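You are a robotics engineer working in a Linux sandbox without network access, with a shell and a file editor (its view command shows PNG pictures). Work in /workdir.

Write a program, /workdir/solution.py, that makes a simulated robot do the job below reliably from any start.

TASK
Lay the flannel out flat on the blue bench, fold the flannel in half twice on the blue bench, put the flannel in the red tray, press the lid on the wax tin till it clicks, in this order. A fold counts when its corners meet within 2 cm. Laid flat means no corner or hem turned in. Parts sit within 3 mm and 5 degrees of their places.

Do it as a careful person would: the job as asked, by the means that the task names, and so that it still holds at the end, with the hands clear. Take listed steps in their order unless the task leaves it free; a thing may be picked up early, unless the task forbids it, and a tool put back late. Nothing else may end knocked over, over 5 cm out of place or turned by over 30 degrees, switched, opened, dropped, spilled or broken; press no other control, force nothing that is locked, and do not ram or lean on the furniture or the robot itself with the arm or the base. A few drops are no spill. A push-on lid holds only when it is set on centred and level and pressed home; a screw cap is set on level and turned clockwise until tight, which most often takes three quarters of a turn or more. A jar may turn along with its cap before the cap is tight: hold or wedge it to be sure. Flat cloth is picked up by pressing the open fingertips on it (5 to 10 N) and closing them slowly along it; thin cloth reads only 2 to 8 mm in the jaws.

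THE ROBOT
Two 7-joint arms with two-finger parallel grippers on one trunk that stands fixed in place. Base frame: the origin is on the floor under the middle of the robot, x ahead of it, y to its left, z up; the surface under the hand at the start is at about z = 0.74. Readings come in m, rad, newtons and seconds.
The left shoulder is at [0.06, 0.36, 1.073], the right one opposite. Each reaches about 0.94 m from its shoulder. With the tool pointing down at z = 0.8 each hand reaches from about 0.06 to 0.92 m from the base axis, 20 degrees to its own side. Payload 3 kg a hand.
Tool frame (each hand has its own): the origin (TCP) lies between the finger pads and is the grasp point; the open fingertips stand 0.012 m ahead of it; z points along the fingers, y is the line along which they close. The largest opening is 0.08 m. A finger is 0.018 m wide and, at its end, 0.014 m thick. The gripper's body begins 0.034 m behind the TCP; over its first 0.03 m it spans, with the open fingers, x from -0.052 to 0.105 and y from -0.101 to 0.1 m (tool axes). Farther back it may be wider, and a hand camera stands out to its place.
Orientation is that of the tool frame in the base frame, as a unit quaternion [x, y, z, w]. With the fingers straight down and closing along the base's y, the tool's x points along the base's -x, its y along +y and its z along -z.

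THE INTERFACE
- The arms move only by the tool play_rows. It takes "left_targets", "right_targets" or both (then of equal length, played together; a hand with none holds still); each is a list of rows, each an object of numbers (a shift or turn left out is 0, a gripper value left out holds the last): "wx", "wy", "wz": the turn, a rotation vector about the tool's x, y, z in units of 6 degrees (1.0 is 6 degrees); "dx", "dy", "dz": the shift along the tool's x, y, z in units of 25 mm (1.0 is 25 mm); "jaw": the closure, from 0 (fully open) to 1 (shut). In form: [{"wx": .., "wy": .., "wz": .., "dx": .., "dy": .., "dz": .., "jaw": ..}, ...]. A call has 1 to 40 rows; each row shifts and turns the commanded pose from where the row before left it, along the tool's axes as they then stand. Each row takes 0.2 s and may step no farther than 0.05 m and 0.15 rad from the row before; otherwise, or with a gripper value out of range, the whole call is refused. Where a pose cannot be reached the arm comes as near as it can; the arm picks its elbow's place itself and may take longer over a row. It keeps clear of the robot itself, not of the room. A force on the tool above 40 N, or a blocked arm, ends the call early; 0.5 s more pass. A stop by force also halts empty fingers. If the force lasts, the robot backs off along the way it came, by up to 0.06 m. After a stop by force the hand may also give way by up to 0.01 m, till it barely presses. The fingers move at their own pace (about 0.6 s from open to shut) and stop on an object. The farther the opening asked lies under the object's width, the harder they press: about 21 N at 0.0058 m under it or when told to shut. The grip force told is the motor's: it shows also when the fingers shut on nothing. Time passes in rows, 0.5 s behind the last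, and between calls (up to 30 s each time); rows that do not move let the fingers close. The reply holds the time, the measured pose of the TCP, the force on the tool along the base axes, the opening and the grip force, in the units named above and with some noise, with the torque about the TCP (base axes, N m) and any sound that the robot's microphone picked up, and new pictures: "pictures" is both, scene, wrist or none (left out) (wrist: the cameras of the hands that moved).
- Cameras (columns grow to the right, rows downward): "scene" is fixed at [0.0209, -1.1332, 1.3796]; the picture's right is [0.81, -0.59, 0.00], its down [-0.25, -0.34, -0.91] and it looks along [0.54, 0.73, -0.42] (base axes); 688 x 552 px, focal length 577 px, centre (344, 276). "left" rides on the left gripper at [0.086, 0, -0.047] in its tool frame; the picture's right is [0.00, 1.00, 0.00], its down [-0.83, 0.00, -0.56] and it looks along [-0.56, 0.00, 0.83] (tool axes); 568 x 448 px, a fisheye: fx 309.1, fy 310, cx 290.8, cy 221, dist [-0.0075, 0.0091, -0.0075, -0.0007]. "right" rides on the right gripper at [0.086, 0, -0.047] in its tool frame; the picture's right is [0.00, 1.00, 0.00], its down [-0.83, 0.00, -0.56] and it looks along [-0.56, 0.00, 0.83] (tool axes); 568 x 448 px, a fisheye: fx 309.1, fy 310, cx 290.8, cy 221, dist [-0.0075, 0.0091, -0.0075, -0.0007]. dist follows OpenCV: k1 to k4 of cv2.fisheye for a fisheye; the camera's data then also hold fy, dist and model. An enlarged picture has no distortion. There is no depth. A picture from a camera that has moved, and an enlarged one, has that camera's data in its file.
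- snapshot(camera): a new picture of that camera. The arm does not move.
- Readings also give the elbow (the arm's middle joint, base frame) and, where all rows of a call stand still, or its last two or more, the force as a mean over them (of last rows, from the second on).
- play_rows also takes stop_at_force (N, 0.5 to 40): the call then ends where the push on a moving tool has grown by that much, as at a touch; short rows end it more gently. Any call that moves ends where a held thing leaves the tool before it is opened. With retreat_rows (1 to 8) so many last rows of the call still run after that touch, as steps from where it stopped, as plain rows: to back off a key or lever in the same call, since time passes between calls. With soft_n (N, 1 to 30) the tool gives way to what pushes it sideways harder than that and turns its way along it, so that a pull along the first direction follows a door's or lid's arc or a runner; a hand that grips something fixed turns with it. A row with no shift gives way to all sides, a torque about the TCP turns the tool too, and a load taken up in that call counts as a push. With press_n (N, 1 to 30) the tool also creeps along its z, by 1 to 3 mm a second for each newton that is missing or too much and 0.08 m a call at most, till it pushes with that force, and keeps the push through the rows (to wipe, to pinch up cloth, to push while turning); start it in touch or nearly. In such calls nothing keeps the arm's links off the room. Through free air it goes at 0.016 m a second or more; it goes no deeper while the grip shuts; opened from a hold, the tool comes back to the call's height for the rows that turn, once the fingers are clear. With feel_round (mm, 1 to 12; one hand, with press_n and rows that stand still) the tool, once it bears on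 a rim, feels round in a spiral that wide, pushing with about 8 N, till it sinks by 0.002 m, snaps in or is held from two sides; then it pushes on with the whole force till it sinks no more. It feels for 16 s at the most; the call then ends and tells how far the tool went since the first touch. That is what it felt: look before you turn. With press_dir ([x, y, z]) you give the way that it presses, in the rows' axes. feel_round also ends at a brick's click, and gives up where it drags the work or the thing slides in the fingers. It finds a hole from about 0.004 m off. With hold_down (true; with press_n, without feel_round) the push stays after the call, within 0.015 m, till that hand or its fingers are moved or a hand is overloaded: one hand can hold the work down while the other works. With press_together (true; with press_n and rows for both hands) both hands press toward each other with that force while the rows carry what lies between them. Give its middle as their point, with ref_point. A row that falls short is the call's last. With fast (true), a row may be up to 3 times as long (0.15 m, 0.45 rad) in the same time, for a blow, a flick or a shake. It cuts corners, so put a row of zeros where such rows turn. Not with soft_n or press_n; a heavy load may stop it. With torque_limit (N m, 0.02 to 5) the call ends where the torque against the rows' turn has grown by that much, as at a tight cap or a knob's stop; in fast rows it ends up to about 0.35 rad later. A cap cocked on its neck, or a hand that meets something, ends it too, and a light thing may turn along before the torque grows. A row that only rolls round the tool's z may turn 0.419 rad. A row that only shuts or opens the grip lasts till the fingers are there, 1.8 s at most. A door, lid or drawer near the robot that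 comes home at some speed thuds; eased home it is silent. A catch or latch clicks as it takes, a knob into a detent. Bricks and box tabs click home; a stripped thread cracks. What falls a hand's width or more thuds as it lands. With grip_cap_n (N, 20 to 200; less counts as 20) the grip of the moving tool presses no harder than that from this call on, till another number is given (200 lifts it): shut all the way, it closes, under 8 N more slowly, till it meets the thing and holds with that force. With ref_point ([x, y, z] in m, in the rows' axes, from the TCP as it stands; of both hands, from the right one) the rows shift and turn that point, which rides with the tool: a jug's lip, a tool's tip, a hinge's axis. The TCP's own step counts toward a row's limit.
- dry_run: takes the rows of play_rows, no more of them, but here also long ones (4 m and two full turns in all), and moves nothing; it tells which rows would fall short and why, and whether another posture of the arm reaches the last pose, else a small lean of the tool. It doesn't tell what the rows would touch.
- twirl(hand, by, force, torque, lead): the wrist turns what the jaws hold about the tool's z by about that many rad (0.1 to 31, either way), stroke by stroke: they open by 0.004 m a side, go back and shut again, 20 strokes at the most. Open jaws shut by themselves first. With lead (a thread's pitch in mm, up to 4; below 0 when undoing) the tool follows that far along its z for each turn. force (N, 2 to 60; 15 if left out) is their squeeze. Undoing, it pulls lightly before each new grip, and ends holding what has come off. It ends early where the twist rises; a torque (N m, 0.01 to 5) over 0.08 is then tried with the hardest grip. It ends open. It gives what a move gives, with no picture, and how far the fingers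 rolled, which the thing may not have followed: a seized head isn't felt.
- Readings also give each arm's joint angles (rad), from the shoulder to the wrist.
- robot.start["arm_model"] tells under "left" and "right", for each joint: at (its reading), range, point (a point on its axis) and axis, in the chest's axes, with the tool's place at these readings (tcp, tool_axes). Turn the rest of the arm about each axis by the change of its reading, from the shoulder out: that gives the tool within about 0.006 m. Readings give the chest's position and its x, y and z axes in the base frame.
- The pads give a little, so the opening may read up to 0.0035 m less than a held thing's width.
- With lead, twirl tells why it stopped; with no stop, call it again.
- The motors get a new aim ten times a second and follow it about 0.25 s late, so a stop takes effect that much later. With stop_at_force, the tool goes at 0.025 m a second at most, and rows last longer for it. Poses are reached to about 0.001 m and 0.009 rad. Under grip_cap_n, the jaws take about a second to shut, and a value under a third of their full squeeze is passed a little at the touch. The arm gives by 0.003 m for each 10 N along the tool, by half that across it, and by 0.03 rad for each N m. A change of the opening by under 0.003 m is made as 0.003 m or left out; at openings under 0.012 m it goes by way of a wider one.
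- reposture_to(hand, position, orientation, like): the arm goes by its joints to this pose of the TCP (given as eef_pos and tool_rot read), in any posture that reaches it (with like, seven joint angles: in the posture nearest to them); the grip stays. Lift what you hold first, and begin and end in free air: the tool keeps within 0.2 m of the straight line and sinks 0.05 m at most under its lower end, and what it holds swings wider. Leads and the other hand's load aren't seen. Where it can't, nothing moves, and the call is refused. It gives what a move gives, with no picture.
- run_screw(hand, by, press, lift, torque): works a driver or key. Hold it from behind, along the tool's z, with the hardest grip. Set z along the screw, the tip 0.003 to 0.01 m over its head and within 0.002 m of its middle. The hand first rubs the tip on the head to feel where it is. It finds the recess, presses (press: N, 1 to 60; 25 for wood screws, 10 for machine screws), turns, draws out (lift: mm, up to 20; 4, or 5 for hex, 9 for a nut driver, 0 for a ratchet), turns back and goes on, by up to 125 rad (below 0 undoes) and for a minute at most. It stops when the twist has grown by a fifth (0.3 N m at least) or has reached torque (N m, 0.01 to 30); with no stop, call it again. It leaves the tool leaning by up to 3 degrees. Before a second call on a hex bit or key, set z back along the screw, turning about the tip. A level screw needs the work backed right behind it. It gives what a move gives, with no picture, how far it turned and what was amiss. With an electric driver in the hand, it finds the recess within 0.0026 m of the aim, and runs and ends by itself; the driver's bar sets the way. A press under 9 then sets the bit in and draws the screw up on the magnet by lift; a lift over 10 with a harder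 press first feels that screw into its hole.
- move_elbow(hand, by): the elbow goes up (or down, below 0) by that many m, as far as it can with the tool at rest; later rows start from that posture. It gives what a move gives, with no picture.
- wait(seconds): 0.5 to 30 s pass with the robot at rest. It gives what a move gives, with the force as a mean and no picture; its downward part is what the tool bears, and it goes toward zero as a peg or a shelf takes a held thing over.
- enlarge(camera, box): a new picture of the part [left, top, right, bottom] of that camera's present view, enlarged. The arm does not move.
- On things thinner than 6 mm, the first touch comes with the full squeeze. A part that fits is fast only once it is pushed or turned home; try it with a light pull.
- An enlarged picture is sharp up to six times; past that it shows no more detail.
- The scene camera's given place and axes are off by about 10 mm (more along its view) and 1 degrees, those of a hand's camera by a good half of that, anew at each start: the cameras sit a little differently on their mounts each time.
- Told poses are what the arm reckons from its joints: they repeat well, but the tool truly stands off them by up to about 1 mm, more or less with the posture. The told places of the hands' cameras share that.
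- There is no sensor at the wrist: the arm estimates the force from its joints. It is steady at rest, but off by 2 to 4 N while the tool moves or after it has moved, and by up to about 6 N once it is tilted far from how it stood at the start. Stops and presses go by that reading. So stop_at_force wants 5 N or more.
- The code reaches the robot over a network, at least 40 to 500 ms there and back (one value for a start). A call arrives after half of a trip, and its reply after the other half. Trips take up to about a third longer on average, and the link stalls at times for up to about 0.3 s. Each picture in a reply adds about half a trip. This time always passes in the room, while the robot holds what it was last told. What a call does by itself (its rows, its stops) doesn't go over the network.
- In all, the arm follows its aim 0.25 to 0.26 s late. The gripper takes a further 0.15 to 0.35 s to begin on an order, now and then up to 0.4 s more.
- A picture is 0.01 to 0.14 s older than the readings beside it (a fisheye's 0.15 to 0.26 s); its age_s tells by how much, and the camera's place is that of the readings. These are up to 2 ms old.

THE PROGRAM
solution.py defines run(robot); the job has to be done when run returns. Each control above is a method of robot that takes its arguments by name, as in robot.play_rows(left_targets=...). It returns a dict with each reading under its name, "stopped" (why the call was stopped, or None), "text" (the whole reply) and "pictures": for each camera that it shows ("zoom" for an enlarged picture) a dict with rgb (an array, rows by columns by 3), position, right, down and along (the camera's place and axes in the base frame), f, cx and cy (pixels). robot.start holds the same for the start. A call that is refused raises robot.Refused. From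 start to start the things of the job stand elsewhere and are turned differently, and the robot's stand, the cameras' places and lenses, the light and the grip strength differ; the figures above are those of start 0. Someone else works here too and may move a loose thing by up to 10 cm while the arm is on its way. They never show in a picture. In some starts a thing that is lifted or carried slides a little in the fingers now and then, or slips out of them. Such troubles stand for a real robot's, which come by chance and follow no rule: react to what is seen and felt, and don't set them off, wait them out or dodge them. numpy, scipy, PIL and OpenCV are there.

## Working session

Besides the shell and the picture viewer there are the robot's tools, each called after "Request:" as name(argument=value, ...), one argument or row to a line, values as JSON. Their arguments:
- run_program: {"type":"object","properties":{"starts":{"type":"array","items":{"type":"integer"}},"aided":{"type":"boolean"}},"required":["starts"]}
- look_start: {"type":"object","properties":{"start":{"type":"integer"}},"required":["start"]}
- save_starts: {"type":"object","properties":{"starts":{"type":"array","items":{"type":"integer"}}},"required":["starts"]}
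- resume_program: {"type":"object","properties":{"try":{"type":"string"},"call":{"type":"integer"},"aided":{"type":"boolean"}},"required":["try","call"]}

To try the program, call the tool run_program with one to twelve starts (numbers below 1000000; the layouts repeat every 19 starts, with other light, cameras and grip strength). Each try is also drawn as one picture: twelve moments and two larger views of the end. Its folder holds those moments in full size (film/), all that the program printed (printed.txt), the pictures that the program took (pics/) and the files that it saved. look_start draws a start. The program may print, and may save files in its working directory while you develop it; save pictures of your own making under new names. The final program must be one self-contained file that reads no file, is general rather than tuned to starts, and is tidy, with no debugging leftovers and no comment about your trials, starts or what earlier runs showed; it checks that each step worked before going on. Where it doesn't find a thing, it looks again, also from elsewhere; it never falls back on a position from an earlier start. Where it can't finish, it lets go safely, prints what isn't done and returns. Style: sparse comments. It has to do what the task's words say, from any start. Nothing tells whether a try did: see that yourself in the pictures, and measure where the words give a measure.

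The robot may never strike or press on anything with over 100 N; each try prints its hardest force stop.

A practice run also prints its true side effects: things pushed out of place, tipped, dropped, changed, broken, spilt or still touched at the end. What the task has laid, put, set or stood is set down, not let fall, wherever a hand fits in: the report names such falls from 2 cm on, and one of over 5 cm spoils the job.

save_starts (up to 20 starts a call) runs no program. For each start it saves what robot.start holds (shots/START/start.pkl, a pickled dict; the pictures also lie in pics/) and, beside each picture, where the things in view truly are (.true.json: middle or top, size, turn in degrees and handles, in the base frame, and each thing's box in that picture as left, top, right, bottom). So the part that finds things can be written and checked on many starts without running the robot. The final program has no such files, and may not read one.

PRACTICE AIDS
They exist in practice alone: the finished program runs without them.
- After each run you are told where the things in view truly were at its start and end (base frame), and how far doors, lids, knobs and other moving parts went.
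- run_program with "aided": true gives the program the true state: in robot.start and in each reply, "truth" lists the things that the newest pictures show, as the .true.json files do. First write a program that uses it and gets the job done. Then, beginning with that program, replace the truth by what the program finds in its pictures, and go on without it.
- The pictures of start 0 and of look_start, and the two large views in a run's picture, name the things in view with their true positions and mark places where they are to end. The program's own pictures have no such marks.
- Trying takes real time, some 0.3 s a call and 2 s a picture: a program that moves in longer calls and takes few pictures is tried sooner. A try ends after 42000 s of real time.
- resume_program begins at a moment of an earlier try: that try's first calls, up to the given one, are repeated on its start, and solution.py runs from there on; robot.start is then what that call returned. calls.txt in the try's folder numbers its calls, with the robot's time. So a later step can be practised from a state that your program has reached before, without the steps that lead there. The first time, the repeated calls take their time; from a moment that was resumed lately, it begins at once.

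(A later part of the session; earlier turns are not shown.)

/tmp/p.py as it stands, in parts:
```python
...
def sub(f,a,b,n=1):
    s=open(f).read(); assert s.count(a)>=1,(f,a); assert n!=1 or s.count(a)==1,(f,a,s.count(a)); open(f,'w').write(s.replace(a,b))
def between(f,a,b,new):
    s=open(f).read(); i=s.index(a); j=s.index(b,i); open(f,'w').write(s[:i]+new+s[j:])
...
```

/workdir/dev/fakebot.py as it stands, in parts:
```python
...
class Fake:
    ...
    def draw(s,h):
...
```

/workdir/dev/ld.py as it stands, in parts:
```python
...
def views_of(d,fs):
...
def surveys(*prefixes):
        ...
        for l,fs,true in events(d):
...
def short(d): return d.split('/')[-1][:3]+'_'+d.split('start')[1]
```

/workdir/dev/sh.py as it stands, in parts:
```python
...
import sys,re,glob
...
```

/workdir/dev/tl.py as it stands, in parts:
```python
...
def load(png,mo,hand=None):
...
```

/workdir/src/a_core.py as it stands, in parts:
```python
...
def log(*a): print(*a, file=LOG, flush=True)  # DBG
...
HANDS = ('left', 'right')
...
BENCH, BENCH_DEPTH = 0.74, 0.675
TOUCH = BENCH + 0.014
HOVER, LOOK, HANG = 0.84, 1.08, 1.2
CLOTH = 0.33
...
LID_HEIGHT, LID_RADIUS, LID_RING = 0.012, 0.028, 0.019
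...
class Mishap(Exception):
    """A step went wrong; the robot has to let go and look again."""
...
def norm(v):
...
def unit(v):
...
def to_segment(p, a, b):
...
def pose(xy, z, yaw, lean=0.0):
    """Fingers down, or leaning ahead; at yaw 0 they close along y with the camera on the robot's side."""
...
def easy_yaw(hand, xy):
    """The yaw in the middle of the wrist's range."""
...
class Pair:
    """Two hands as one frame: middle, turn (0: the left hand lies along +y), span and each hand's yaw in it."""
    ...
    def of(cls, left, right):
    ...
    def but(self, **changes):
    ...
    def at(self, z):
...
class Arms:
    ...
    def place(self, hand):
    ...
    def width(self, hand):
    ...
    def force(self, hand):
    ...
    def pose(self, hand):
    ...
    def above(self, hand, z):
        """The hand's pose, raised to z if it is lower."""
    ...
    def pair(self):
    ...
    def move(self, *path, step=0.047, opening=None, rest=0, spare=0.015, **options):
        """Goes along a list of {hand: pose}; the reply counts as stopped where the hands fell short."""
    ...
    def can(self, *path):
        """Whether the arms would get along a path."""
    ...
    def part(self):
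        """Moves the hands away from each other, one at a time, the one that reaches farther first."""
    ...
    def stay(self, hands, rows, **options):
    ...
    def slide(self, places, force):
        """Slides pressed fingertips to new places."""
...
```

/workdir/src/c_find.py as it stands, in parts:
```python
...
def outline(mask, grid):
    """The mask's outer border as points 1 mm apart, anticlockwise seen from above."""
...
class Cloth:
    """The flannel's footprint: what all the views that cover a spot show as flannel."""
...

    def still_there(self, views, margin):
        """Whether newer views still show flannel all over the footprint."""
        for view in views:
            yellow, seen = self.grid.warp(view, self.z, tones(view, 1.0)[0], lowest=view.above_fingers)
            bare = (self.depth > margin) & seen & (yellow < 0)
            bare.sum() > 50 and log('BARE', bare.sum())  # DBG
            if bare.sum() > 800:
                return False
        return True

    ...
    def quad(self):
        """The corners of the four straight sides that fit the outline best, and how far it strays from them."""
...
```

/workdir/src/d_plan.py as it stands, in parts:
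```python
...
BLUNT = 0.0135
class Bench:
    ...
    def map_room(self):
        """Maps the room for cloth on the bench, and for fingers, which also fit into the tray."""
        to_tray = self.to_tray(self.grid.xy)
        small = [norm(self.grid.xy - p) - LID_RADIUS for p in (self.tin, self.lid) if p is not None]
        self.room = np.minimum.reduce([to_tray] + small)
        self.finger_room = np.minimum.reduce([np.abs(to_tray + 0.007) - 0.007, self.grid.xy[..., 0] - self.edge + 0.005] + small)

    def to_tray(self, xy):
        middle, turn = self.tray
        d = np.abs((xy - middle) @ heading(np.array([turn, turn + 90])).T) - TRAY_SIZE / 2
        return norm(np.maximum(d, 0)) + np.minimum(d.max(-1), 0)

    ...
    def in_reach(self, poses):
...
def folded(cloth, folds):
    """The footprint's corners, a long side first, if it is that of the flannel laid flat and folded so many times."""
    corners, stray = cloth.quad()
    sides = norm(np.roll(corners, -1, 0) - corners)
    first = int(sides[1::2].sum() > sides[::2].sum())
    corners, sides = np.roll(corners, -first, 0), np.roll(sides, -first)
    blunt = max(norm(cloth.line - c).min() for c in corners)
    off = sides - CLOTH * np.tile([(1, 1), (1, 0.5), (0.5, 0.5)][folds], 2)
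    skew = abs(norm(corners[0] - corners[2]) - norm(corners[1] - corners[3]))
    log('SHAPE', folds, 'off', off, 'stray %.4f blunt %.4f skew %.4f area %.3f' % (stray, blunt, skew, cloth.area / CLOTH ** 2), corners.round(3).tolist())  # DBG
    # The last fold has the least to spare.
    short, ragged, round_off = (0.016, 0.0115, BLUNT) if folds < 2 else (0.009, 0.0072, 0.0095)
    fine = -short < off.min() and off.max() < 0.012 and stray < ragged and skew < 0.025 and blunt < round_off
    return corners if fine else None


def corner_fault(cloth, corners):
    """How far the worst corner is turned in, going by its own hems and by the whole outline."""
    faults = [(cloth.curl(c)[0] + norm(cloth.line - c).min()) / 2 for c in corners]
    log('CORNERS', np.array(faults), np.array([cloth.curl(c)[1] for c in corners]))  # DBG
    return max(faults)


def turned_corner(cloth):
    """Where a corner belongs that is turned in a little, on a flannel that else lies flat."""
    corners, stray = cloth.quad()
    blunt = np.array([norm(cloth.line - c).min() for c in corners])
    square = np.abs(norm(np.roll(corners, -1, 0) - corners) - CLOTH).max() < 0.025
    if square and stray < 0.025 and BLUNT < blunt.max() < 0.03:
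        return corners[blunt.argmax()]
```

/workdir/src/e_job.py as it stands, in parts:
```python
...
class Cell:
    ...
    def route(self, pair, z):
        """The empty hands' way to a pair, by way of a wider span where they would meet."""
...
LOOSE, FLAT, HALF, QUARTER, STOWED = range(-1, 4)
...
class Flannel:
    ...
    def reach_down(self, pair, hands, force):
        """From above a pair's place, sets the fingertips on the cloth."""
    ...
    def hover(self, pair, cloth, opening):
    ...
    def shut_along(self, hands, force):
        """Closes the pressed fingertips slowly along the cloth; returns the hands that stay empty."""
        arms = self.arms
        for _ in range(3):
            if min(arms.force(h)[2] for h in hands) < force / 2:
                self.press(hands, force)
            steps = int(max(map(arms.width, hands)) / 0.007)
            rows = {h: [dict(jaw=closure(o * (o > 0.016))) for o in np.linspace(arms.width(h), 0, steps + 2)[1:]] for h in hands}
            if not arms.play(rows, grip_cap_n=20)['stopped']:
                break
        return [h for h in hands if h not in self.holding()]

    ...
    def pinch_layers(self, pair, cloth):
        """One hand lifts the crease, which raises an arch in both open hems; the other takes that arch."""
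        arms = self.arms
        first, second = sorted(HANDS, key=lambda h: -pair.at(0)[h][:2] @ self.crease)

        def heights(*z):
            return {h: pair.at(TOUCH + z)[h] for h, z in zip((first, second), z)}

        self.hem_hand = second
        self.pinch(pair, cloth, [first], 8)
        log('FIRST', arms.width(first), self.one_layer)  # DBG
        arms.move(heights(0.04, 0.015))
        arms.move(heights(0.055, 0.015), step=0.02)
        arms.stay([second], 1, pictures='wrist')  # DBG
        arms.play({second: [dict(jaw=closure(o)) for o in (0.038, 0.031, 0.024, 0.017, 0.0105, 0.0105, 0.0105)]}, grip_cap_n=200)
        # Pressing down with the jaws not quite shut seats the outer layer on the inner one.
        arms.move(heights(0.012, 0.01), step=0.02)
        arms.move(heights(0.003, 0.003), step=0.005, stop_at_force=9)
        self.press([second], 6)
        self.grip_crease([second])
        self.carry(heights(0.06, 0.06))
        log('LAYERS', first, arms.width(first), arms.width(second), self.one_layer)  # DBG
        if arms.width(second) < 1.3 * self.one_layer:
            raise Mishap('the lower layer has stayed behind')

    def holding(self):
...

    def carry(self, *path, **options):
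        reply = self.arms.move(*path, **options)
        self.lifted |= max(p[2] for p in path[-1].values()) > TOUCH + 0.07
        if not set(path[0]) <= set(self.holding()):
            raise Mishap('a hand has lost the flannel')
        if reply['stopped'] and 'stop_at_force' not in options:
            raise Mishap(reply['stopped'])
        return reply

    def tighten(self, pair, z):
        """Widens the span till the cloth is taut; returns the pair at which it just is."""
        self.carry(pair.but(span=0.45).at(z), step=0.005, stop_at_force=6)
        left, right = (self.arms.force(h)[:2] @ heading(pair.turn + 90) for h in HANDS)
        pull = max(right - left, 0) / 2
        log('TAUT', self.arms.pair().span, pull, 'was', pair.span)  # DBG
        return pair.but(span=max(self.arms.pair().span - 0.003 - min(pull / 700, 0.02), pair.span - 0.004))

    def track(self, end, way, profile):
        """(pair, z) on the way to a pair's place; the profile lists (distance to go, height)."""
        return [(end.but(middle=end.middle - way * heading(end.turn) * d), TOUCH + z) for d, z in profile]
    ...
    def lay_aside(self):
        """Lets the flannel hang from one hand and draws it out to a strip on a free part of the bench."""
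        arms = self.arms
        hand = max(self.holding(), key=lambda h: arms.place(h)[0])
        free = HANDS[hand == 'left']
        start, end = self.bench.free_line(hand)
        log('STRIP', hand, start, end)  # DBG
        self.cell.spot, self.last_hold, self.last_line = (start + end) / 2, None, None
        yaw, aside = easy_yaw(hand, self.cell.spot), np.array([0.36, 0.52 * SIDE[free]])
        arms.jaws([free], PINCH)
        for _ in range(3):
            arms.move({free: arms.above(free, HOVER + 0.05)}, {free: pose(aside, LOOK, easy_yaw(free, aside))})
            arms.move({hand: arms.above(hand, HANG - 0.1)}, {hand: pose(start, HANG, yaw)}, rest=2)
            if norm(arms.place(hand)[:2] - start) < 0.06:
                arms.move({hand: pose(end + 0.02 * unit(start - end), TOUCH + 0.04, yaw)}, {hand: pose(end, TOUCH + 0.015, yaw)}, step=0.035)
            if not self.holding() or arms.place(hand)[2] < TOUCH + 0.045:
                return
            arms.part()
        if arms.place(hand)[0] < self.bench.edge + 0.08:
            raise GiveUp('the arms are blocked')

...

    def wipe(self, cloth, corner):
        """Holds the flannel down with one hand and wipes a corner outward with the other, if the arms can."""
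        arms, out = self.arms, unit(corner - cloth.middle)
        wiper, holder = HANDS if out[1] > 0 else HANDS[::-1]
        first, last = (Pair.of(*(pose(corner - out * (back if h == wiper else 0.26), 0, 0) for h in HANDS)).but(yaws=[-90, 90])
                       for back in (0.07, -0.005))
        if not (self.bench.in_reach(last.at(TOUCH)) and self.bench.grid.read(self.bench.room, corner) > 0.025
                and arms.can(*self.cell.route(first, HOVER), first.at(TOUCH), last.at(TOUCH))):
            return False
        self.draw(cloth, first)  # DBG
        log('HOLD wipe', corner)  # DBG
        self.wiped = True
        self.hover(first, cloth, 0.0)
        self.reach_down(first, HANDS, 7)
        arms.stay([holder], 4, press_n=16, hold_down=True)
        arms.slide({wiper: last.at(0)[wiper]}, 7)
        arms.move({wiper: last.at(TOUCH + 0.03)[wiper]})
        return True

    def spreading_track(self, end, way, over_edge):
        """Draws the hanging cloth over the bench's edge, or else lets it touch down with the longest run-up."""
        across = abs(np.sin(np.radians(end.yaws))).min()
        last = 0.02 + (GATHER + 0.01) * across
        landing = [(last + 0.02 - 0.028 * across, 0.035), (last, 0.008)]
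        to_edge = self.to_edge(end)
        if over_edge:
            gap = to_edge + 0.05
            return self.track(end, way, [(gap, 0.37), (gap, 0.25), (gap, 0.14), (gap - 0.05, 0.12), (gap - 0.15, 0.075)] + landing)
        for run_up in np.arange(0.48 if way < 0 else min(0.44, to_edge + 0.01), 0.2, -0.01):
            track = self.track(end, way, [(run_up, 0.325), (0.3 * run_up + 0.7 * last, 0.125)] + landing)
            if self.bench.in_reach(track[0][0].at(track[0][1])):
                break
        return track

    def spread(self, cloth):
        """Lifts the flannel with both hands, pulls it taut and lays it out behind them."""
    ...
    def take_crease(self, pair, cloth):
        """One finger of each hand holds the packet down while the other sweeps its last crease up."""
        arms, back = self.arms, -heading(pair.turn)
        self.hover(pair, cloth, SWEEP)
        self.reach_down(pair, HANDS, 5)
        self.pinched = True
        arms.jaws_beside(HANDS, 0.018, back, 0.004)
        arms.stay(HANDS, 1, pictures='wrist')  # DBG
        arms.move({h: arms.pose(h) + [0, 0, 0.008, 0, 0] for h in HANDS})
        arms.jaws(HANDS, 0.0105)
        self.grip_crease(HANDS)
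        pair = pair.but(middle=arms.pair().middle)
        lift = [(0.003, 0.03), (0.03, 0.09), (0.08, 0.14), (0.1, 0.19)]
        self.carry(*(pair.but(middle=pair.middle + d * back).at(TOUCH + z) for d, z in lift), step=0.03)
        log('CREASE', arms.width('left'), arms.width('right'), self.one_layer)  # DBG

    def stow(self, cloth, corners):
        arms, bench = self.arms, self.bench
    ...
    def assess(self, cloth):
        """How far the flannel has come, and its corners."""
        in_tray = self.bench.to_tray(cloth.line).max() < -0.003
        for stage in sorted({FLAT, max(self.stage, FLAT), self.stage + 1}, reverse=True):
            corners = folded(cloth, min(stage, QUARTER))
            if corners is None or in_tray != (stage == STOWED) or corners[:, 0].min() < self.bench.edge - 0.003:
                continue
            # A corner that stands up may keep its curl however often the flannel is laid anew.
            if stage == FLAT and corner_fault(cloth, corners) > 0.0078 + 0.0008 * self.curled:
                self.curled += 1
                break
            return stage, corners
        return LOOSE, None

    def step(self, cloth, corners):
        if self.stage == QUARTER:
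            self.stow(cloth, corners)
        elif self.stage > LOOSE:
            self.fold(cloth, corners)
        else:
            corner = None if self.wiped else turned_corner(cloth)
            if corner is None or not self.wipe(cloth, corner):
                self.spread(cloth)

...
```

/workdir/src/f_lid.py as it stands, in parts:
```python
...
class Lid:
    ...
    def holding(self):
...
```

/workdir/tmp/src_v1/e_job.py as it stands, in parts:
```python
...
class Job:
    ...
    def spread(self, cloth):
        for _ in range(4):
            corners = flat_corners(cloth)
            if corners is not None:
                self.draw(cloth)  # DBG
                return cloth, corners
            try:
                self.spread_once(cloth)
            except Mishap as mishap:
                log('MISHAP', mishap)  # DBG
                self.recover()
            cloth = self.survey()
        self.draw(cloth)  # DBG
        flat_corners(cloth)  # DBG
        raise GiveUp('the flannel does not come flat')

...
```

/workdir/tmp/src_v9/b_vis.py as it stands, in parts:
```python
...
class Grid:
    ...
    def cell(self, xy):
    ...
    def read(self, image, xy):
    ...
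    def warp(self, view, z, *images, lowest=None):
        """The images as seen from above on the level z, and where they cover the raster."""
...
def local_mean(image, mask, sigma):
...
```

View /workdir/tmp/m.png

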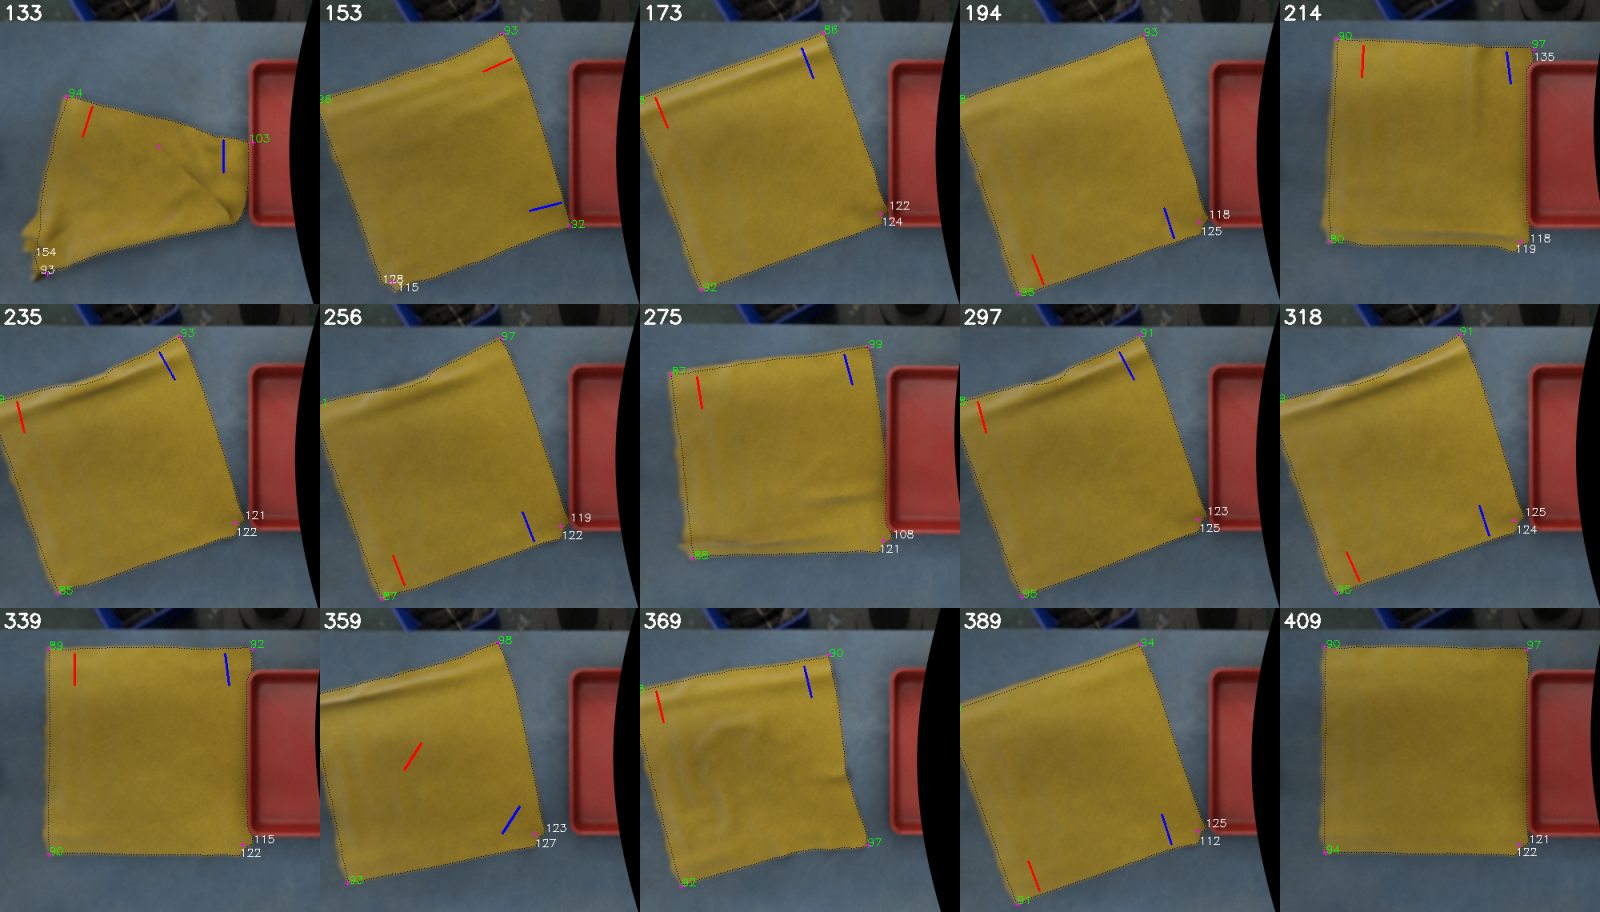

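```bash
cd /workdir; cat dev/build.sh; for f in m1 u0 u1; do echo "--- $f"; cat dev/$f.py; done; cat /tmp/p.py; cat dev/qr.py; python3 dev/sh.py 055_start99 262 277 | cut -c1-230; python3 dev/sh.py 055_start111 351 356 | cut -c1-230; grep -h "^#265 \|^#353 " runs/055_start99/log.txt runs/055_start111/log.txt | cut -c1-420
```

```text
#!/bin/bash
cd /workdir; F=""; for n in "$@"; do F="$F dev/$n.py"; done; cat src/[a-g]_*.py $F > solution.py; python3 -m py_compile solution.py && wc -l solution.py
--- m1
_step = Flannel.step
def _limited(self, cloth, corners):
    if self.arms.state['t'] > (950 if self.stage == LOOSE else 1050):
        self.draw(cloth)
        raise GiveUp('out of practice time')
    _step(self, cloth, corners)
Flannel.step = _limited
--- u0
CASES = {
    511.0: ({'left': [0.002096902525896011, 0.003214903339905844, -0.000764001648668621, -0.0027455203903695223, 0.003816023138534971, 0.004880886792830289], 'right': [-7.066510919769405e-05, -0.005739530485016853, -0.005798413244165768, 0.007738918754822976, -0.0007805904430140849, -0.0019757779676720395]}, 0.262, [0.452, 0.27999999999999997], [0.41600000000000004, -0.296], [0.514, -0.376]),
    222.9: ({'left': [0.00362349790392426, 0.004333135042024277, -0.004432688015197944, -0.00538248149354023, -0.0016760938762020263, 0.007527238929861832], 'right': [0.0008124834370772266, -0.0019848135866269807, 0.0006566134502221184, -0.0018035777718039712, 0.0025183368537074584, -0.005610371803021871]}, 0.358, [0.548, 0.22800000000000004], [0.46599999999999997, -0.47], [0.48, -0.27799999999999997]),
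}
--- u1
def setup(robot):
    cell = Cell(robot)
    key = min(CASES, key=lambda t: abs(t - robot.start['t']))
    m, edge, tray, tin, lid = CASES[key]
    cell.mounts = {h: np.array(v) for h, v in m.items()}
    cell.bench = b = Bench(edge); b.tray, b.tin, b.lid = (np.array(tray), 0), np.array(tin), np.array(lid); b.map_room()
    pickle.dump((cell.mounts, BENCH, b.edge, b.tray, b.tin, b.lid), open('cal.pkl', 'wb'))
    arms = cell.arms
    arms.splay = round(np.degrees(np.arccos(-arms.rotation('left').apply([0, 0, 1])[2])) / 3) * 3
    return key, cell, Flannel(cell), arms


def run(robot):
    key, cell, f, arms = setup(robot)
    print('splay', arms.splay)
    try:
        if key == 511.0:
            pair = Pair([0.4081, -0.0584], -86.54, 0.148, [-90, 90])
            f.stage, f.crease, f.one_layer = HALF, heading(4), 0.0025
            f.pinch = lambda *a: None
            f.plan_fold = lambda *a: (pair, f.folding_track(pair.but(middle=[0.466, 0], turn=0)))
            f.draw = lambda *a: None
            f.fold(None, None)
            del f.draw
        else:
            f.stage, f.crease, f.one_layer, f.hem_hand = QUARTER, heading(0), 0.0025, 'right'
            now = arms.pair(); pair = now.but(middle=now.middle + 0.0135 * heading(now.turn))
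            print(f.grip_crease(HANDS))
            arms.move(pair.at(TOUCH + 0.013), step=0.01)
            f.leave_crease(heading(pair.turn), False)
    except Mishap as m:
        print('mishap', m); f.let_go()
    for _ in range(1 + (key != 511.0)):
        arms.splay = 0
        cloth = cell.survey(0.008); corners = f.take_stock(cloth); f.draw(cloth); print('stage', f.stage)
        if key != 511.0 and f.stage == QUARTER:
            try:
                f.step(cloth, corners)
            except Mishap as m:
                print('mishap', m); f.let_go()
    print(*[l[:140] for l in open('log.txt') if l.startswith(('ARCH', 'LAYERS', 'SHAPE', 'CREASE'))])
import re
def sub(f,a,b,n=1):
    s=open(f).read(); assert s.count(a)>=1,(f,a); assert n!=1 or s.count(a)==1,(f,a,s.count(a)); open(f,'w').write(s.replace(a,b))
def between(f,a,b,new):
    s=open(f).read(); i=s.index(a); j=s.index(b,i); open(f,'w').write(s[:i]+new+s[j:])
A,C,D,E='src/a_core.py','src/c_find.py','src/d_plan.py','src/e_job.py'
from ld import *
R=[]
for d,st,call,area,fs,true in surveys(*sys.argv[1:]):
    if len(fs)<2 or true is None or not (st>=1 or (0.23<area<0.29 and max(norm(a-b) for a in true for b in true)<0.1)): continue
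    c=Cloth(views_of(d,fs),BENCH+0.002*max(st+1,3 if st>0 else 4)); inner=c.depth>0.010; out=[]
    for v in c.views:
        light,_=c.grid.warp(v,c.z,np.log(v.rgb[...,:2].sum(2,dtype=np.float32)+20))
        ok=c.depth>0.006; e=abs(local_mean(light,ok,1.5)-local_mean(light,ok,5))[inner]
        out.append(np.sort(e)[-100])
    j=norm(true[:,None]-true[None])+np.eye(4)
    gap=j.min(1).max() if st==1 else max(norm(a-b) for a in true for b in true)
    R.append((st==1,max(out),'%s st%d @%d gap %.0f ztop %.0f  %s'%(short(d),st,call,gap*1e3,true[:,2].max()*1e3-740,np.round(np.array(out)*1e3))))
for r in sorted(R): print(r[2])
#262 t=623.7 l 0.466 -0.076 0.955 Fz -1.5 w3.2 g19 r 0.319 -0.080 0.954 Fz -0.9 w2.5 g19 
#263 t=627.6 l 0.220 0.057 0.952 Fz 0.7 w3.2 g19 r 0.220 -0.091 0.954 Fz -0.1 w2.5 g20 
#264 t=628.5 l 0.221 0.057 0.952 Fz 0.8 w3.2 g19 r 0.220 -0.091 0.954 Fz -0.1 w2.5 g20 
    TRUE [[0.253, -0.016, 0.741], [0.237, -0.09, 0.797], [0.215, -0.095, 0.791], [0.206, 0.013, 0.735]] 0.11 0.958
#265 t=633.8 l 0.376 0.057 0.767 Fz 0.1 w3.2 g19 r 0.377 -0.092 0.767 Fz -0.6 w2.5 g20 stopped in row 20 (left hand): the arm was blocked (arm near the other arm); the commanded pose
MISHAP stopped in row 20 (left hand): the arm was blocked (arm near the other arm); the commanded pose is now the measured one
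STRIP right [ 0.61   -0.3705] [0.39   0.0105]
#266 t=635.8 l 0.375 0.056 0.767 Fz 0.8 w45.1 g0 r 0.376 -0.091 0.767 Fz -0.2 w2.5 g19 
#267 t=637.9 l 0.375 0.055 0.860 Fz -0.8 w45.1 g0 r 0.376 -0.091 0.767 Fz -0.1 w2.5 g20 
    TEXT left hand out of reach, approached as far as the arm can: row 3 (row 3: the arm would meet the other arm; short by 0.029 m and 0.0 rad)
#268 t=642.5 l 0.375 0.056 0.861 Fz -1.2 w45.1 g0 r 0.612 -0.370 1.200 Fz -0.5 w2.5 g20 
#269 t=648.0 l 0.373 0.060 0.856 Fz -11.1 w45.1 g0 r 0.401 -0.005 0.796 Fz 9.1 w2.5 g20 
    TEXT right hand out of reach, approached as far as the arm can: row 18 (row 18: the arm would meet the other arm; short by 0.029 m and 0.0 rad)
#270 t=649.0 l 0.373 0.060 0.857 Fz -11.1 w45.1 g0 r 0.401 -0.005 0.796 Fz 9.0 w2.5 g20 
    TEXT right hand out of reach, approached as far as the arm can: row 1 (row 1: the arm would meet the other arm; short by 0.03 m and 0.052 rad)
#271 t=650.9 l 0.373 0.060 0.857 Fz -11.0 w45.1 g0 r 0.401 -0.005 0.796 Fz 8.5 w44.5 g0 
#272 t=652.0 l 0.376 0.060 0.858 Fz 4.6 w45.1 g0 r 0.401 -0.008 0.802 Fz -8.8 w44.5 g0 
    TRUE [[0.557, -0.226, 0.744], [0.517, -0.082, 0.77], [0.397, -0.057, 0.748], [0.491, -0.204, 0.742]] 0.36 0.794
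    TEXT left hand out of reach, approached as far as the arm can: row 1 (row 1: the arm would meet the other arm; short by 0.014 m and 0.122 rad)
    TEXT right hand out of reach, approached as far as the arm can: row 1 (row 1: the arm would meet the other arm; short by 0.031 m and 0.105 rad)
#273 t=653.4 l 0.376 0.060 0.857 Fz 4.1 w45.1 g0 r 0.400 -0.008 0.802 Fz -8.7 w44.5 g0 
    TEXT right hand out of reach, approached as far as the arm can: row 1 (row 1: the arm would meet the other arm; short by 0.025 m and 0.157 rad)
#274 t=654.4 l 0.376 0.060 0.857 Fz 4.1 w45.1 g0 r 0.400 -0.008 0.802 Fz -8.8 w44.5 g0 
    TEXT left hand out of reach, approached as far as the arm can: row 1 (row 1: the arm would meet the other arm; short by 0.025 m and 0.157 rad)
#275 t=655.3 l 0.376 0.060 0.857 Fz -1.4 w45.1 g0 r 0.399 -0.007 0.802 Fz -0.7 w44.5 g0 stopped in row 1 (left hand): the arm was blocked (hand on the other arm); the commanded pose i
    TRUE [[0.557, -0.226, 0.744], [0.517, -0.082, 0.77], [0.397, -0.057, 0.748], [0.491, -0.204, 0.742]] 0.36 0.794
    TEXT left hand out of reach, approached as far as the arm can: row 1 (row 1: the arm would meet the other arm; short by 0.012 m and 0.105 rad)
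    TEXT right hand out of reach, approached as far as the arm can: row 1 (row 1: the arm would meet the other arm; short by 0.03 m and 0.122 rad)
#276 t=656.8 l 0.376 0.060 0.857 Fz -1.6 w45.1 g0 r 0.423 -0.040 0.832 Fz -1.6 w44.5 g0 
#277 t=658.0 l 0.398 0.094 0.887 Fz -1.1 w45.1 g0 r 0.423 -0.040 0.832 Fz -0.5 w44.5 g0 
#351 t=708.7 l 0.508 0.005 0.761 Fz -0.2 w4.5 g19 r 0.513 -0.128 0.765 Fz -0.2 w5.4 g22 
#352 t=711.1 l 0.408 0.003 0.943 Fz 0.4 w4.5 g18 r 0.413 -0.131 0.944 Fz -1.2 w5.4 g22 
CREASE 0.0045 0.0054 0.0027
#353 t=712.8 l 0.397 0.040 0.942 Fz -0.6 w4.5 g18 r 0.401 -0.089 0.944 Fz -0.1 w5.4 g21 stopped in row 3 (right hand): the arm was blocked; the commanded pose is now the measured one
    TRUE [[0.419, -0.106, 0.775], [0.42, -0.105, 0.775], [0.438, -0.105, 0.783], [0.416, -0.103, 0.781]] 0.07 0.944
MISHAP stopped in row 3 (right hand): the arm was blocked; the commanded pose is now the measured one
STRIP right [ 0.7114 -0.3685] [ 0.4286 -0.0315]
#354 t=714.1 l 0.397 0.041 0.942 Fz -0.1 w44.7 g0 r 0.401 -0.088 0.944 Fz -0.8 w5.4 g22 
#355 t=717.2 l 0.361 0.520 1.079 Fz -0.3 w44.7 g0 r 0.401 -0.088 0.943 Fz -0.6 w5.4 g22 
#356 t=721.1 l 0.361 0.521 1.079 Fz -0.5 w44.7 g0 r 0.710 -0.370 1.201 Fz -1.0 w5.1 g22 
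#265 play_rows t=633.8 real=58.8 stop=stopped in row 20 (left hand): the arm was blocked (arm near the other arm); the commanded pose is now the measured one l:[  0.3759   0.0565   0.7667 -89.8508  -0.1746] F[-0.4, -0.7, 0.1] w0.0032 g18.6 r:[ 0.377  -0.092   0.7667 90.168  -0.0683] F[1.2, 0.1, -0.6] w0.0025 g19.9
#353 reposture_to t=838.2 real=5.9 stop=None l:[  0.4019   0.0673   1.0793 -89.838   -0.0809] F[-1.2, 0.1, -0.3] w0.0447 g0.1 r:[ 0.4001 -0.233   1.0795 89.919  -0.162 ] F[0.9, 0.1, -0.1] w0.0451 g0.0 [-0.2 -0.4  0.8  2.4  0.4  1.1 -1.1] [-0.6 -0.9  0.8  2.6  0.6  1.3 -1.8]
#265 play_rows t=546.9 real=10.4 stop=None l:[  0.3916  -0.0218   0.7763 -80.5939   0.0741] F[-0.3, 0.6, 0.7] w0.0024 g25.7 r:[ 0.3919 -0.2652  0.7769 79.3776  0.3807] F[-0.4, -0.4, -0.7] w0.0024 g25.1
#353 play_rows t=712.8 real=18.8 stop=stopped in row 3 (right hand): the arm was blocked; the commanded pose is now the measured one l:[  0.3967   0.0398   0.9424 -88.4353   0.48  ] F[-0.5, -0.7, -0.6] w0.0045 g18.4 r:[ 0.4009 -0.0889  0.9435 91.2992 -0.0103] F[-0.2, -1.1, -0.1] w0.0054 g20.9 [ 0.1 -0.1  0.7  2.5  0.2  0.6 -1. ] [-0.3 -0.3  1.   2.6  0.5  0.7 -1.3]
```

```bash
cd /workdir/dev; cat > qs.py <<'E'
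from ld import *
R=[]
for d,st,call,area,fs,true in surveys(*sys.argv[1:]):
    if len(fs)<2 or true is None or not (st>=2 or (0.23<area<0.29 and max(norm(a-b) for a in true for b in true)<0.1)): continue
    cal=pickle.load(open(d+'/cal.pkl','rb')); tray=cal[3][0]
    stowed=norm(true[:,:2].mean(0)-tray)<0.16 and abs(true[:,1].mean()-tray[1])<0.12
    c=Cloth(views_of(d,fs),BENCH+0.002*(4 if stowed else 3)); inner=c.depth>0.010; out=[]
    for v in c.views:
        light,_=c.grid.warp(v,c.z,np.log(v.rgb[...,:2].sum(2,dtype=np.float32)+20))
        ok=c.depth>0.006; e=abs(local_mean(light,ok,1.5)-local_mean(light,ok,5))[inner]
        out.append(np.sort(e)[-100])
    cs,stray=c.quad(); off=norm(np.roll(cs,-1,0)-cs)-CLOTH/2; bl=np.array([norm(c.line-k).min() for k in cs])
    k=norm(cs-true[:,:2].mean(0)).argmin()
    gap=max(norm(a-b) for a in true for b in true)
    R.append((gap,'%s %s st%2d @%3d gap %2.0f off %3.0f..%3.0f stray %4.1f blunt stack %4.1f other %4.1f ridge %3.0f'%(short(d),'tray' if stowed else '    ',st,call,gap*1e3,off.min()*1e3,off.max()*1e3,stray*1e3,bl[k]*1e3,np.delete(bl,k).max()*1e3,max(out)*1e3)))
for r in sorted(R): print(r[1])
E
python3 qs.py 046 047 048 049 05
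```

```text
055_104 tray st 3 @170 gap  7 off  -1..  5 stray  4.0 blunt stack  3.5 other  5.7 ridge  24
055_95 tray st 3 @378 gap  8 off   0..  7 stray  4.5 blunt stack  1.4 other  5.7 ridge  21
055_103 tray st 3 @103 gap  9 off   1..  7 stray  3.2 blunt stack  4.1 other  4.7 ridge  21
046_88 tray st 3 @227 gap  9 off   0..  6 stray  3.9 blunt stack  2.5 other  6.0 ridge  28
046_79 tray st 3 @284 gap 10 off   2..  8 stray  4.3 blunt stack  3.9 other  6.6 ridge  25
055_97 tray st 3 @168 gap 10 off  -1..  6 stray  3.5 blunt stack  3.4 other  5.3 ridge  27
046_82      st 2 @ 90 gap 10 off  -3..  0 stray  3.7 blunt stack  2.1 other  5.5 ridge  24
046_76 tray st 3 @308 gap 10 off   0..  4 stray  3.7 blunt stack  1.6 other  5.4 ridge  27
055_109      st-1 @236 gap 11 off  -4..  5 stray  8.8 blunt stack  1.8 other 11.0 ridge  34
055_107      st 2 @368 gap 11 off  -4..  3 stray  3.3 blunt stack  3.3 other  5.1 ridge  20
055_99 tray st 3 @403 gap 11 off  -1..  8 stray  3.2 blunt stack  3.9 other  4.8 ridge  24
055_98      st 2 @284 gap 11 off  -7..  3 stray  3.2 blunt stack  2.7 other  4.7 ridge  20
055_103      st 2 @ 83 gap 12 off  -3..  4 stray  4.8 blunt stack  1.4 other  7.2 ridge  22
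046_92 tray st 3 @136 gap 13 off  -0..  7 stray  3.5 blunt stack  4.2 other  5.1 ridge  23
055_99      st 2 @382 gap 14 off  -4..  2 stray  4.3 blunt stack  1.3 other  6.3 ridge  22
055_107      st 2 @145 gap 14 off  -3..  3 stray  4.1 blunt stack  2.3 other  5.7 ridge  22
055_107      st-1 @158 gap 14 off  -1..  5 stray  4.9 blunt stack  3.6 other  7.2 ridge  58
055_95      st-1 @137 gap 14 off  -4..  5 stray  8.3 blunt stack  4.1 other 10.5 ridge  26
055_97      st 2 @148 gap 14 off  -6..  3 stray  4.5 blunt stack  2.4 other  6.6 ridge  28
055_95      st 2 @358 gap 15 off  -4..  3 stray  4.0 blunt stack  3.2 other  5.9 ridge  20
046_76      st 2 @288 gap 15 off  -3..  1 stray  3.9 blunt stack  0.9 other  5.8 ridge  23
046_94      st 2 @309 gap 15 off   0..  4 stray  5.0 blunt stack  2.1 other  7.2 ridge  21
046_88      st 2 @206 gap 16 off  -4..  4 stray  4.7 blunt stack  2.6 other  7.2 ridge  28
055_101 tray st 3 @203 gap 16 off  -0..  8 stray  4.7 blunt stack  4.5 other  6.1 ridge  22
055_98 tray st 3 @304 gap 16 off  -1..  9 stray  5.0 blunt stack  4.8 other  7.5 ridge  35
055_104      st 2 @150 gap 17 off  -6..  5 stray  3.9 blunt stack  2.7 other  5.9 ridge  23
055_101      st 2 @183 gap 17 off  -4..  6 stray  4.9 blunt stack  1.8 other  7.7 ridge  22
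046_79      st 2 @264 gap 17 off  -4..  4 stray  4.6 blunt stack  1.9 other  6.7 ridge  24
046_92      st 2 @115 gap 17 off  -3..  3 stray  4.3 blunt stack  1.9 other  6.1 ridge  25
055_111      st 2 @339 gap 18 off  -3..  4 stray  5.0 blunt stack  3.0 other  7.2 ridge  26
055_109      st 2 @495 gap 18 off  -5..  5 stray  2.6 blunt stack  2.0 other  4.0 ridge  21
055_111      st 2 @488 gap 18 off  -5..  5 stray  4.4 blunt stack  5.4 other  4.8 ridge  25
046_80      st 2 @313 gap 19 off  -5..  4 stray  4.4 blunt stack  1.1 other  6.6 ridge  23
055_107 tray st-1 @388 gap 20 off   1.. 13 stray 10.1 blunt stack 11.5 other  4.3 ridge 122
055_109 tray st 3 @515 gap 71 off  -3..  5 stray  2.2 blunt stack  3.0 other  3.5 ridge 110
046_82 tray st-1 @110 gap 83 off  -5.. 23 stray 18.1 blunt stack  8.3 other 25.1 ridge 180
055_111 tray st-1 @508 gap 87 off  -1.. 14 stray 14.8 blunt stack  7.7 other 13.3 ridge  92
```

```bash
cd /workdir; mkdir -p tmp/src_v10 && cp src/* tmp/src_v10/; python3 - <<'E'
exec(open('/tmp/p.py').read())
# ridge check
sub(C,'''    def still_there(self, views, margin):''','''    def ridge(self):
        """How strongly a hem or a pleat shows well inside the outline."""
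        strengths = []
        for view in self.views:
            light, _ = self.grid.warp(view, self.z, np.log(view.rgb[..., :2].sum(2, dtype=np.float32) + 20))
            fine, coarse = (local_mean(light, self.depth > 0.006, sigma) for sigma in (1.5, 5))
            strengths.append(np.sort(abs(fine - coarse)[self.depth > 0.01])[-100])
        return max(strengths)

    def still_there(self, views, margin):''')
between(D,'    blunt = max(norm(cloth.line - c).min() for c in corners)\n    off','def corner_fault','''    blunt = norm(cloth.line[:, None] - corners).min(0)
    off = sides - CLOTH * np.tile([(1, 1), (1, 0.5), (0.5, 0.5)][folds], 2)
    skew = abs(norm(corners[0] - corners[2]) - norm(corners[1] - corners[3]))
    log('SHAPE', folds, 'off', off, 'stray %.4f blunt %.4f skew %.4f area %.3f' % (stray, blunt.max(), skew, cloth.area / CLOTH ** 2), corners.round(3).tolist())  # DBG
    fine = -0.016 < off.min() and off.max() < 0.012 and stray < 0.0115 and skew < 0.025 and blunt.max() < BLUNT
    if fine and folds == 2:
        # The last fold has the least to spare; only the far corners, on its crease, may be round.
        near = corners[:, 0].argsort()[:2]
        log('QUARTER', blunt[near], 'ridge %.3f' % cloth.ridge())  # DBG
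        fine = off.min() > -0.009 and stray < 0.0095 and blunt[near].max() < 0.0078 and cloth.ridge() < 0.05
    return corners if fine else None


''')
between(D,'def turned_corner','    if square and','''def turned_corner(cloth):
    """The corners of a flannel that lies flat but for one that is turned in a little, that one first."""
    corners, stray = cloth.quad()
    blunt = norm(cloth.line[:, None] - corners).min(0)
    square = np.abs(norm(np.roll(corners, -1, 0) - corners) - CLOTH).max() < 0.025
''')
sub(D,'''BLUNT < blunt.max() < 0.03:
        return corners[blunt.argmax()]''','''0.0105 < blunt.max() < 0.03:
        return np.roll(corners, -blunt.argmax(), 0)''')
# room
between(D,'        small = [norm(self.grid.xy - p)','    def to_tray','''        to_tin, to_lid = (norm(self.grid.xy - (9 if p is None else p)) - LID_RADIUS for p in (self.tin, self.lid))
        # A brushed tin slides aside, whereas the tray turns into the way of what catches its corner.
        self.room = np.minimum.reduce([to_tray - 0.007, to_tin + 0.007, to_lid])
        self.finger_room = np.minimum.reduce([np.abs(to_tray + 0.007) - 0.007, self.grid.xy[..., 0] - self.edge + 0.005, to_tin, to_lid])

''')
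# carry
between(E,'    def carry(self','    def tighten','''    def carry(self, *path, **options):
        """Moves the held cloth along a path; goes on with the wrists farther apart where the arms block each other."""
        arms, hand = self.arms, next(iter(path[0]))
        self.lifted |= max(p[2] for p in path[-1].values()) > TOUCH + 0.07
        for _ in range(3):
            spots = np.array([arms.place(hand)] + [goal[hand][:3] for goal in path])
            reply = arms.move(*path, **options)
            if not set(path[0]) <= set(self.holding()):
                raise Mishap('a hand has lost the flannel')
            if not reply['stopped'] or 'stop_at_force' in options:
                return reply
            if max(norm(arms.force(h)) for h in HANDS) > 12:
                break
            log('GO ON', reply['stopped'])  # DBG
            path = path[to_segment(arms.place(hand), spots[:-1], spots[1:]).argmin():]
            arms.splay += 3 * (arms.splay > 0)
        raise Mishap(reply['stopped'])

''')
between(E,'''        for _ in range(3):
            arms.move({free: arms.above''','        if arms.place(hand)[0] < self.bench.edge + 0.08','''        for _ in range(4):
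            if not arms.move({free: arms.above(free, HOVER + 0.05)}, {free: pose(aside, LOOK, easy_yaw(free, aside))})['stopped']:
                arms.move({hand: arms.above(hand, HANG - 0.1)}, {hand: pose(start, HANG, yaw)}, rest=2)
                if norm(arms.place(hand)[:2] - start) < 0.06:
                    arms.move({hand: pose(end + 0.02 * unit(start - end), TOUCH + 0.04, yaw)},
                              {hand: pose(end, TOUCH + 0.015, yaw)}, step=0.035)
                if not self.holding() or arms.place(hand)[2] < TOUCH + 0.045:
                    return
            arms.part()
''')
# wipe
between(E,'    def wipe(self','    def spreading_track','''    def plan_wipe(self, corners):
        """The hand that wipes the first corner out along a hem, and the pairs at which it begins and ends."""
        for way, wiper in product((1, -1), HANDS):
            out, inward = unit(corners[0] - corners[way]), unit(corners[-way] - corners[0])
            first, last = (Pair.of(*(pose(corners[0] + 0.016 * inward - out * (back if h == wiper else 0.24), 0, 0) for h in HANDS))
                           .but(yaws=[-90, 90]) for back in (0.05, -0.012))
            spots = [p[:2] for pair in (first, last) for p in pair.at(0).values()]
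            if (abs(first.turn) < 115 and self.bench.in_reach(last.at(TOUCH)) and self.bench.grid.read(self.bench.finger_room, spots).min() > 0.017
                    and self.arms.can(*self.cell.route(first, HOVER), first.at(TOUCH), last.at(TOUCH))):
                return wiper, first, last
        return None

    def wipe(self, cloth, wiper, first, last):
        """Holds the flannel down with one hand and slides the other's shut fingertips over a corner."""
        arms = self.arms
        self.draw(cloth, first)  # DBG
        log('HOLD wipe', wiper, last.at(0))  # DBG
        self.wiped = True
        self.hover(first, cloth, 0.0)
        self.reach_down(first, HANDS, 7)
        arms.stay([HANDS[wiper == 'left']], 4, press_n=16, hold_down=True)
        arms.slide({wiper: last.at(0)[wiper]}, 7)
        arms.move({wiper: last.at(TOUCH + 0.03)[wiper]})

''')
sub(E,'''            corner = None if self.wiped else turned_corner(cloth)
            if corner is None or not self.wipe(cloth, corner):
                self.spread(cloth)''','''            corners = None if self.wiped else turned_corner(cloth)
            stroke = None if corners is None else self.plan_wipe(corners)
            if stroke:
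                self.wipe(cloth, *stroke)
            else:
                self.spread(cloth)''')
sub(E,'''            # A corner that stands up may keep its curl however often the flannel is laid anew.
            if stage == FLAT and corner_fault(cloth, corners) > 0.0078 + 0.0008 * self.curled:''','''            # A corner that stands up may keep its curl however often it is wiped or laid anew.
            if stage == FLAT and corner_fault(cloth, corners) > 0.0078 + 0.0012 * (self.curled + 2 * self.wiped):''')
sub(E,'''        log('CREASE', arms.width('left'), arms.width('right'), self.one_layer)  # DBG
''','''        log('CREASE', arms.width('left'), arms.width('right'), self.one_layer)  # DBG
        self.check_layers(HANDS)
''')
sub(E,'''        if arms.width(second) < 1.3 * self.one_layer:
            raise Mishap('the lower layer has stayed behind')
''','''        self.check_layers([second])

    def check_layers(self, hands):
        if min(map(self.arms.width, hands)) < 1.3 * self.one_layer:
            raise Mishap('the lower layer has stayed behind')
''')
# debug pictures that change the timing
s=open(E).read()
s=''.join(l for l in s.splitlines(True) if not ('# DBG' in l and 'stay(' in l))
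open(E,'w').write(s)
E
grep -h "^CREASE" runs/0{46,55}*/log.txt | tr '\n' ';'; echo; dev/build.sh; cd dev; sed -i 's/k=norm(cs-true\[:,:2\].mean(0)).argmin()/k=cs[:,0].argsort()[:2]; ok=folded(c,2) is not None/; s/bl\[k\]\*1e3/bl[k].max()*1e3/; s/ridge %3.0f.%(/ridge %3.0f %s'"'"'%(/; s/max(out)\*1e3)))/max(out)*1e3,ok)))/' qs.py; python3 qs.py 046 05 | awk '{print}' | cut -c1-125; cd ..; time python3 dev/fakebot.py 18 14 0 3 2>&1 | tail -8
```

```text
CREASE 0.0049 0.0057 0.0027;CREASE 0.0049 0.0059 0.0027;CREASE 0.0043 0.0123 0.0025;CREASE 0.005 0.0055 0.0027;CREASE 0.0048 0.0056 0.0025;CREASE 0.0046 0.0036 0.0027;CREASE 0.0049 0.0056 0.0026;CREASE 0.0049 0.005 0.0025;CREASE 0.004 0.0056 0.0024;CREASE 0.0043 0.0055 0.0027;CREASE 0.0045 0.0054 0.0027;CREASE 0.0045 0.0024 0.0024;CREASE 0.0047 0.0059 0.0025;CREASE 0.0046 0.0048 0.0025;CREASE 0.0039 0.0052 0.0026;CREASE 0.0061 0.0057 0.0025;
1808 solution.py
055_104 tray st 3 @170 gap  7 off  -1..  5 stray  4.0 blunt stack  5.7 other  3.9 ridge  24 True
055_95 tray st 3 @378 gap  8 off   0..  7 stray  4.5 blunt stack  5.7 other  4.5 ridge  21 True
055_103 tray st 3 @103 gap  9 off   1..  7 stray  3.2 blunt stack  4.7 other  4.6 ridge  21 True
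046_88 tray st 3 @227 gap  9 off   0..  6 stray  3.9 blunt stack  2.5 other  6.0 ridge  28 True
046_79 tray st 3 @284 gap 10 off   2..  8 stray  4.3 blunt stack  4.0 other  6.6 ridge  25 True
055_97 tray st 3 @168 gap 10 off  -1..  6 stray  3.5 blunt stack  4.1 other  5.3 ridge  27 True
046_82      st 2 @ 90 gap 10 off  -3..  0 stray  3.7 blunt stack  5.5 other  3.7 ridge  24 True
046_76 tray st 3 @308 gap 10 off   0..  4 stray  3.7 blunt stack  2.9 other  5.4 ridge  27 True
055_109      st-1 @236 gap 11 off  -4..  5 stray  8.8 blunt stack 11.0 other  5.8 ridge  34 False
055_107      st 2 @368 gap 11 off  -4..  3 stray  3.3 blunt stack  5.1 other  2.9 ridge  20 True
055_99 tray st 3 @403 gap 11 off  -1..  8 stray  3.2 blunt stack  3.9 other  4.8 ridge  24 True
055_98      st 2 @284 gap 11 off  -7..  3 stray  3.2 blunt stack  3.5 other  4.7 ridge  20 True
055_103      st 2 @ 83 gap 12 off  -3..  4 stray  4.8 blunt stack  3.8 other  7.2 ridge  22 True
046_92 tray st 3 @136 gap 13 off  -0..  7 stray  3.5 blunt stack  4.2 other  5.1 ridge  23 True
055_99      st 2 @382 gap 14 off  -4..  2 stray  4.3 blunt stack  2.8 other  6.3 ridge  22 True
055_107      st 2 @145 gap 14 off  -3..  3 stray  4.1 blunt stack  3.1 other  5.7 ridge  22 True
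055_107      st-1 @158 gap 14 off  -1..  5 stray  4.9 blunt stack  3.6 other  7.2 ridge  58 False
055_95      st-1 @137 gap 14 off  -4..  5 stray  8.3 blunt stack 10.5 other  6.8 ridge  26 False
055_97      st 2 @148 gap 14 off  -6..  3 stray  4.5 blunt stack  2.4 other  6.6 ridge  28 True
055_95      st 2 @358 gap 15 off  -4..  3 stray  4.0 blunt stack  3.2 other  5.9 ridge  20 True
046_76      st 2 @288 gap 15 off  -3..  1 stray  3.9 blunt stack  3.7 other  5.8 ridge  23 True
046_94      st 2 @309 gap 15 off   0..  4 stray  5.0 blunt stack  3.4 other  7.2 ridge  21 True
046_88      st 2 @206 gap 16 off  -4..  4 stray  4.7 blunt stack  4.5 other  7.2 ridge  28 True
055_101 tray st 3 @203 gap 16 off  -0..  8 stray  4.7 blunt stack  4.6 other  6.1 ridge  22 True
055_98 tray st 3 @304 gap 16 off  -1..  9 stray  5.0 blunt stack  4.8 other  7.5 ridge  35 True
055_104      st 2 @150 gap 17 off  -6..  5 stray  3.9 blunt stack  3.9 other  5.9 ridge  23 True
055_101      st 2 @183 gap 17 off  -4..  6 stray  4.9 blunt stack  4.1 other  7.7 ridge  22 True
046_79      st 2 @264 gap 17 off  -4..  4 stray  4.6 blunt stack  6.7 other  5.1 ridge  24 True
046_92      st 2 @115 gap 17 off  -3..  3 stray  4.3 blunt stack  3.4 other  6.1 ridge  25 True
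055_111      st 2 @339 gap 18 off  -3..  4 stray  5.0 blunt stack  3.0 other  7.2 ridge  26 True
055_109      st 2 @495 gap 18 off  -5..  5 stray  2.6 blunt stack  2.3 other  4.0 ridge  21 True
055_111      st 2 @488 gap 18 off  -5..  5 stray  4.4 blunt stack  5.4 other  4.8 ridge  25 True
046_80      st 2 @313 gap 19 off  -5..  4 stray  4.4 blunt stack  5.7 other  6.6 ridge  23 True
055_107 tray st-1 @388 gap 20 off   1.. 13 stray 10.1 blunt stack 11.5 other  3.8 ridge 122 False
055_109 tray st 3 @515 gap 71 off  -3..  5 stray  2.2 blunt stack  3.5 other  2.3 ridge 110 False
046_82 tray st-1 @110 gap 83 off  -5.. 23 stray 18.1 blunt stack 25.1 other  3.4 ridge 180 False
055_111 tray st-1 @508 gap 87 off  -1.. 14 stray 14.8 blunt stack 13.3 other  3.7 ridge  92 False
The flannel lies folded in the tray and the lid has clicked home.
18 t 254 cpu 23 reach=0.005 gap=0.026 arm=0.074 yaw=-105.04 room=1 reach@=120 -1 -1 -1 0 1 2 3 E {}
The flannel lies folded in the tray and the lid has clicked home.
14 t 246 cpu 20 reach=0.004 gap=0.026 arm=0.087 yaw=-92.245 room=1 reach@=51 -1 -1 -1 0 1 2 3 E {}
The flannel lies folded in the tray and the lid has clicked home.
0 t 246 cpu 23 reach=0.002 gap=0.026 arm=0.099 yaw=-90.43 room=1 reach@=117 -1 -1 -1 0 1 2 3 E {}
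The flannel lies folded in the tray and the lid has clicked home.
3 t 247 cpu 19 reach=0.003 gap=0.026 arm=0.088 yaw=-91.826 room=1 reach@=55 -1 -1 -1 0 1 2 3 E {}
real	1m22.224s
user	1m22.794s
sys	0m3.185s
```

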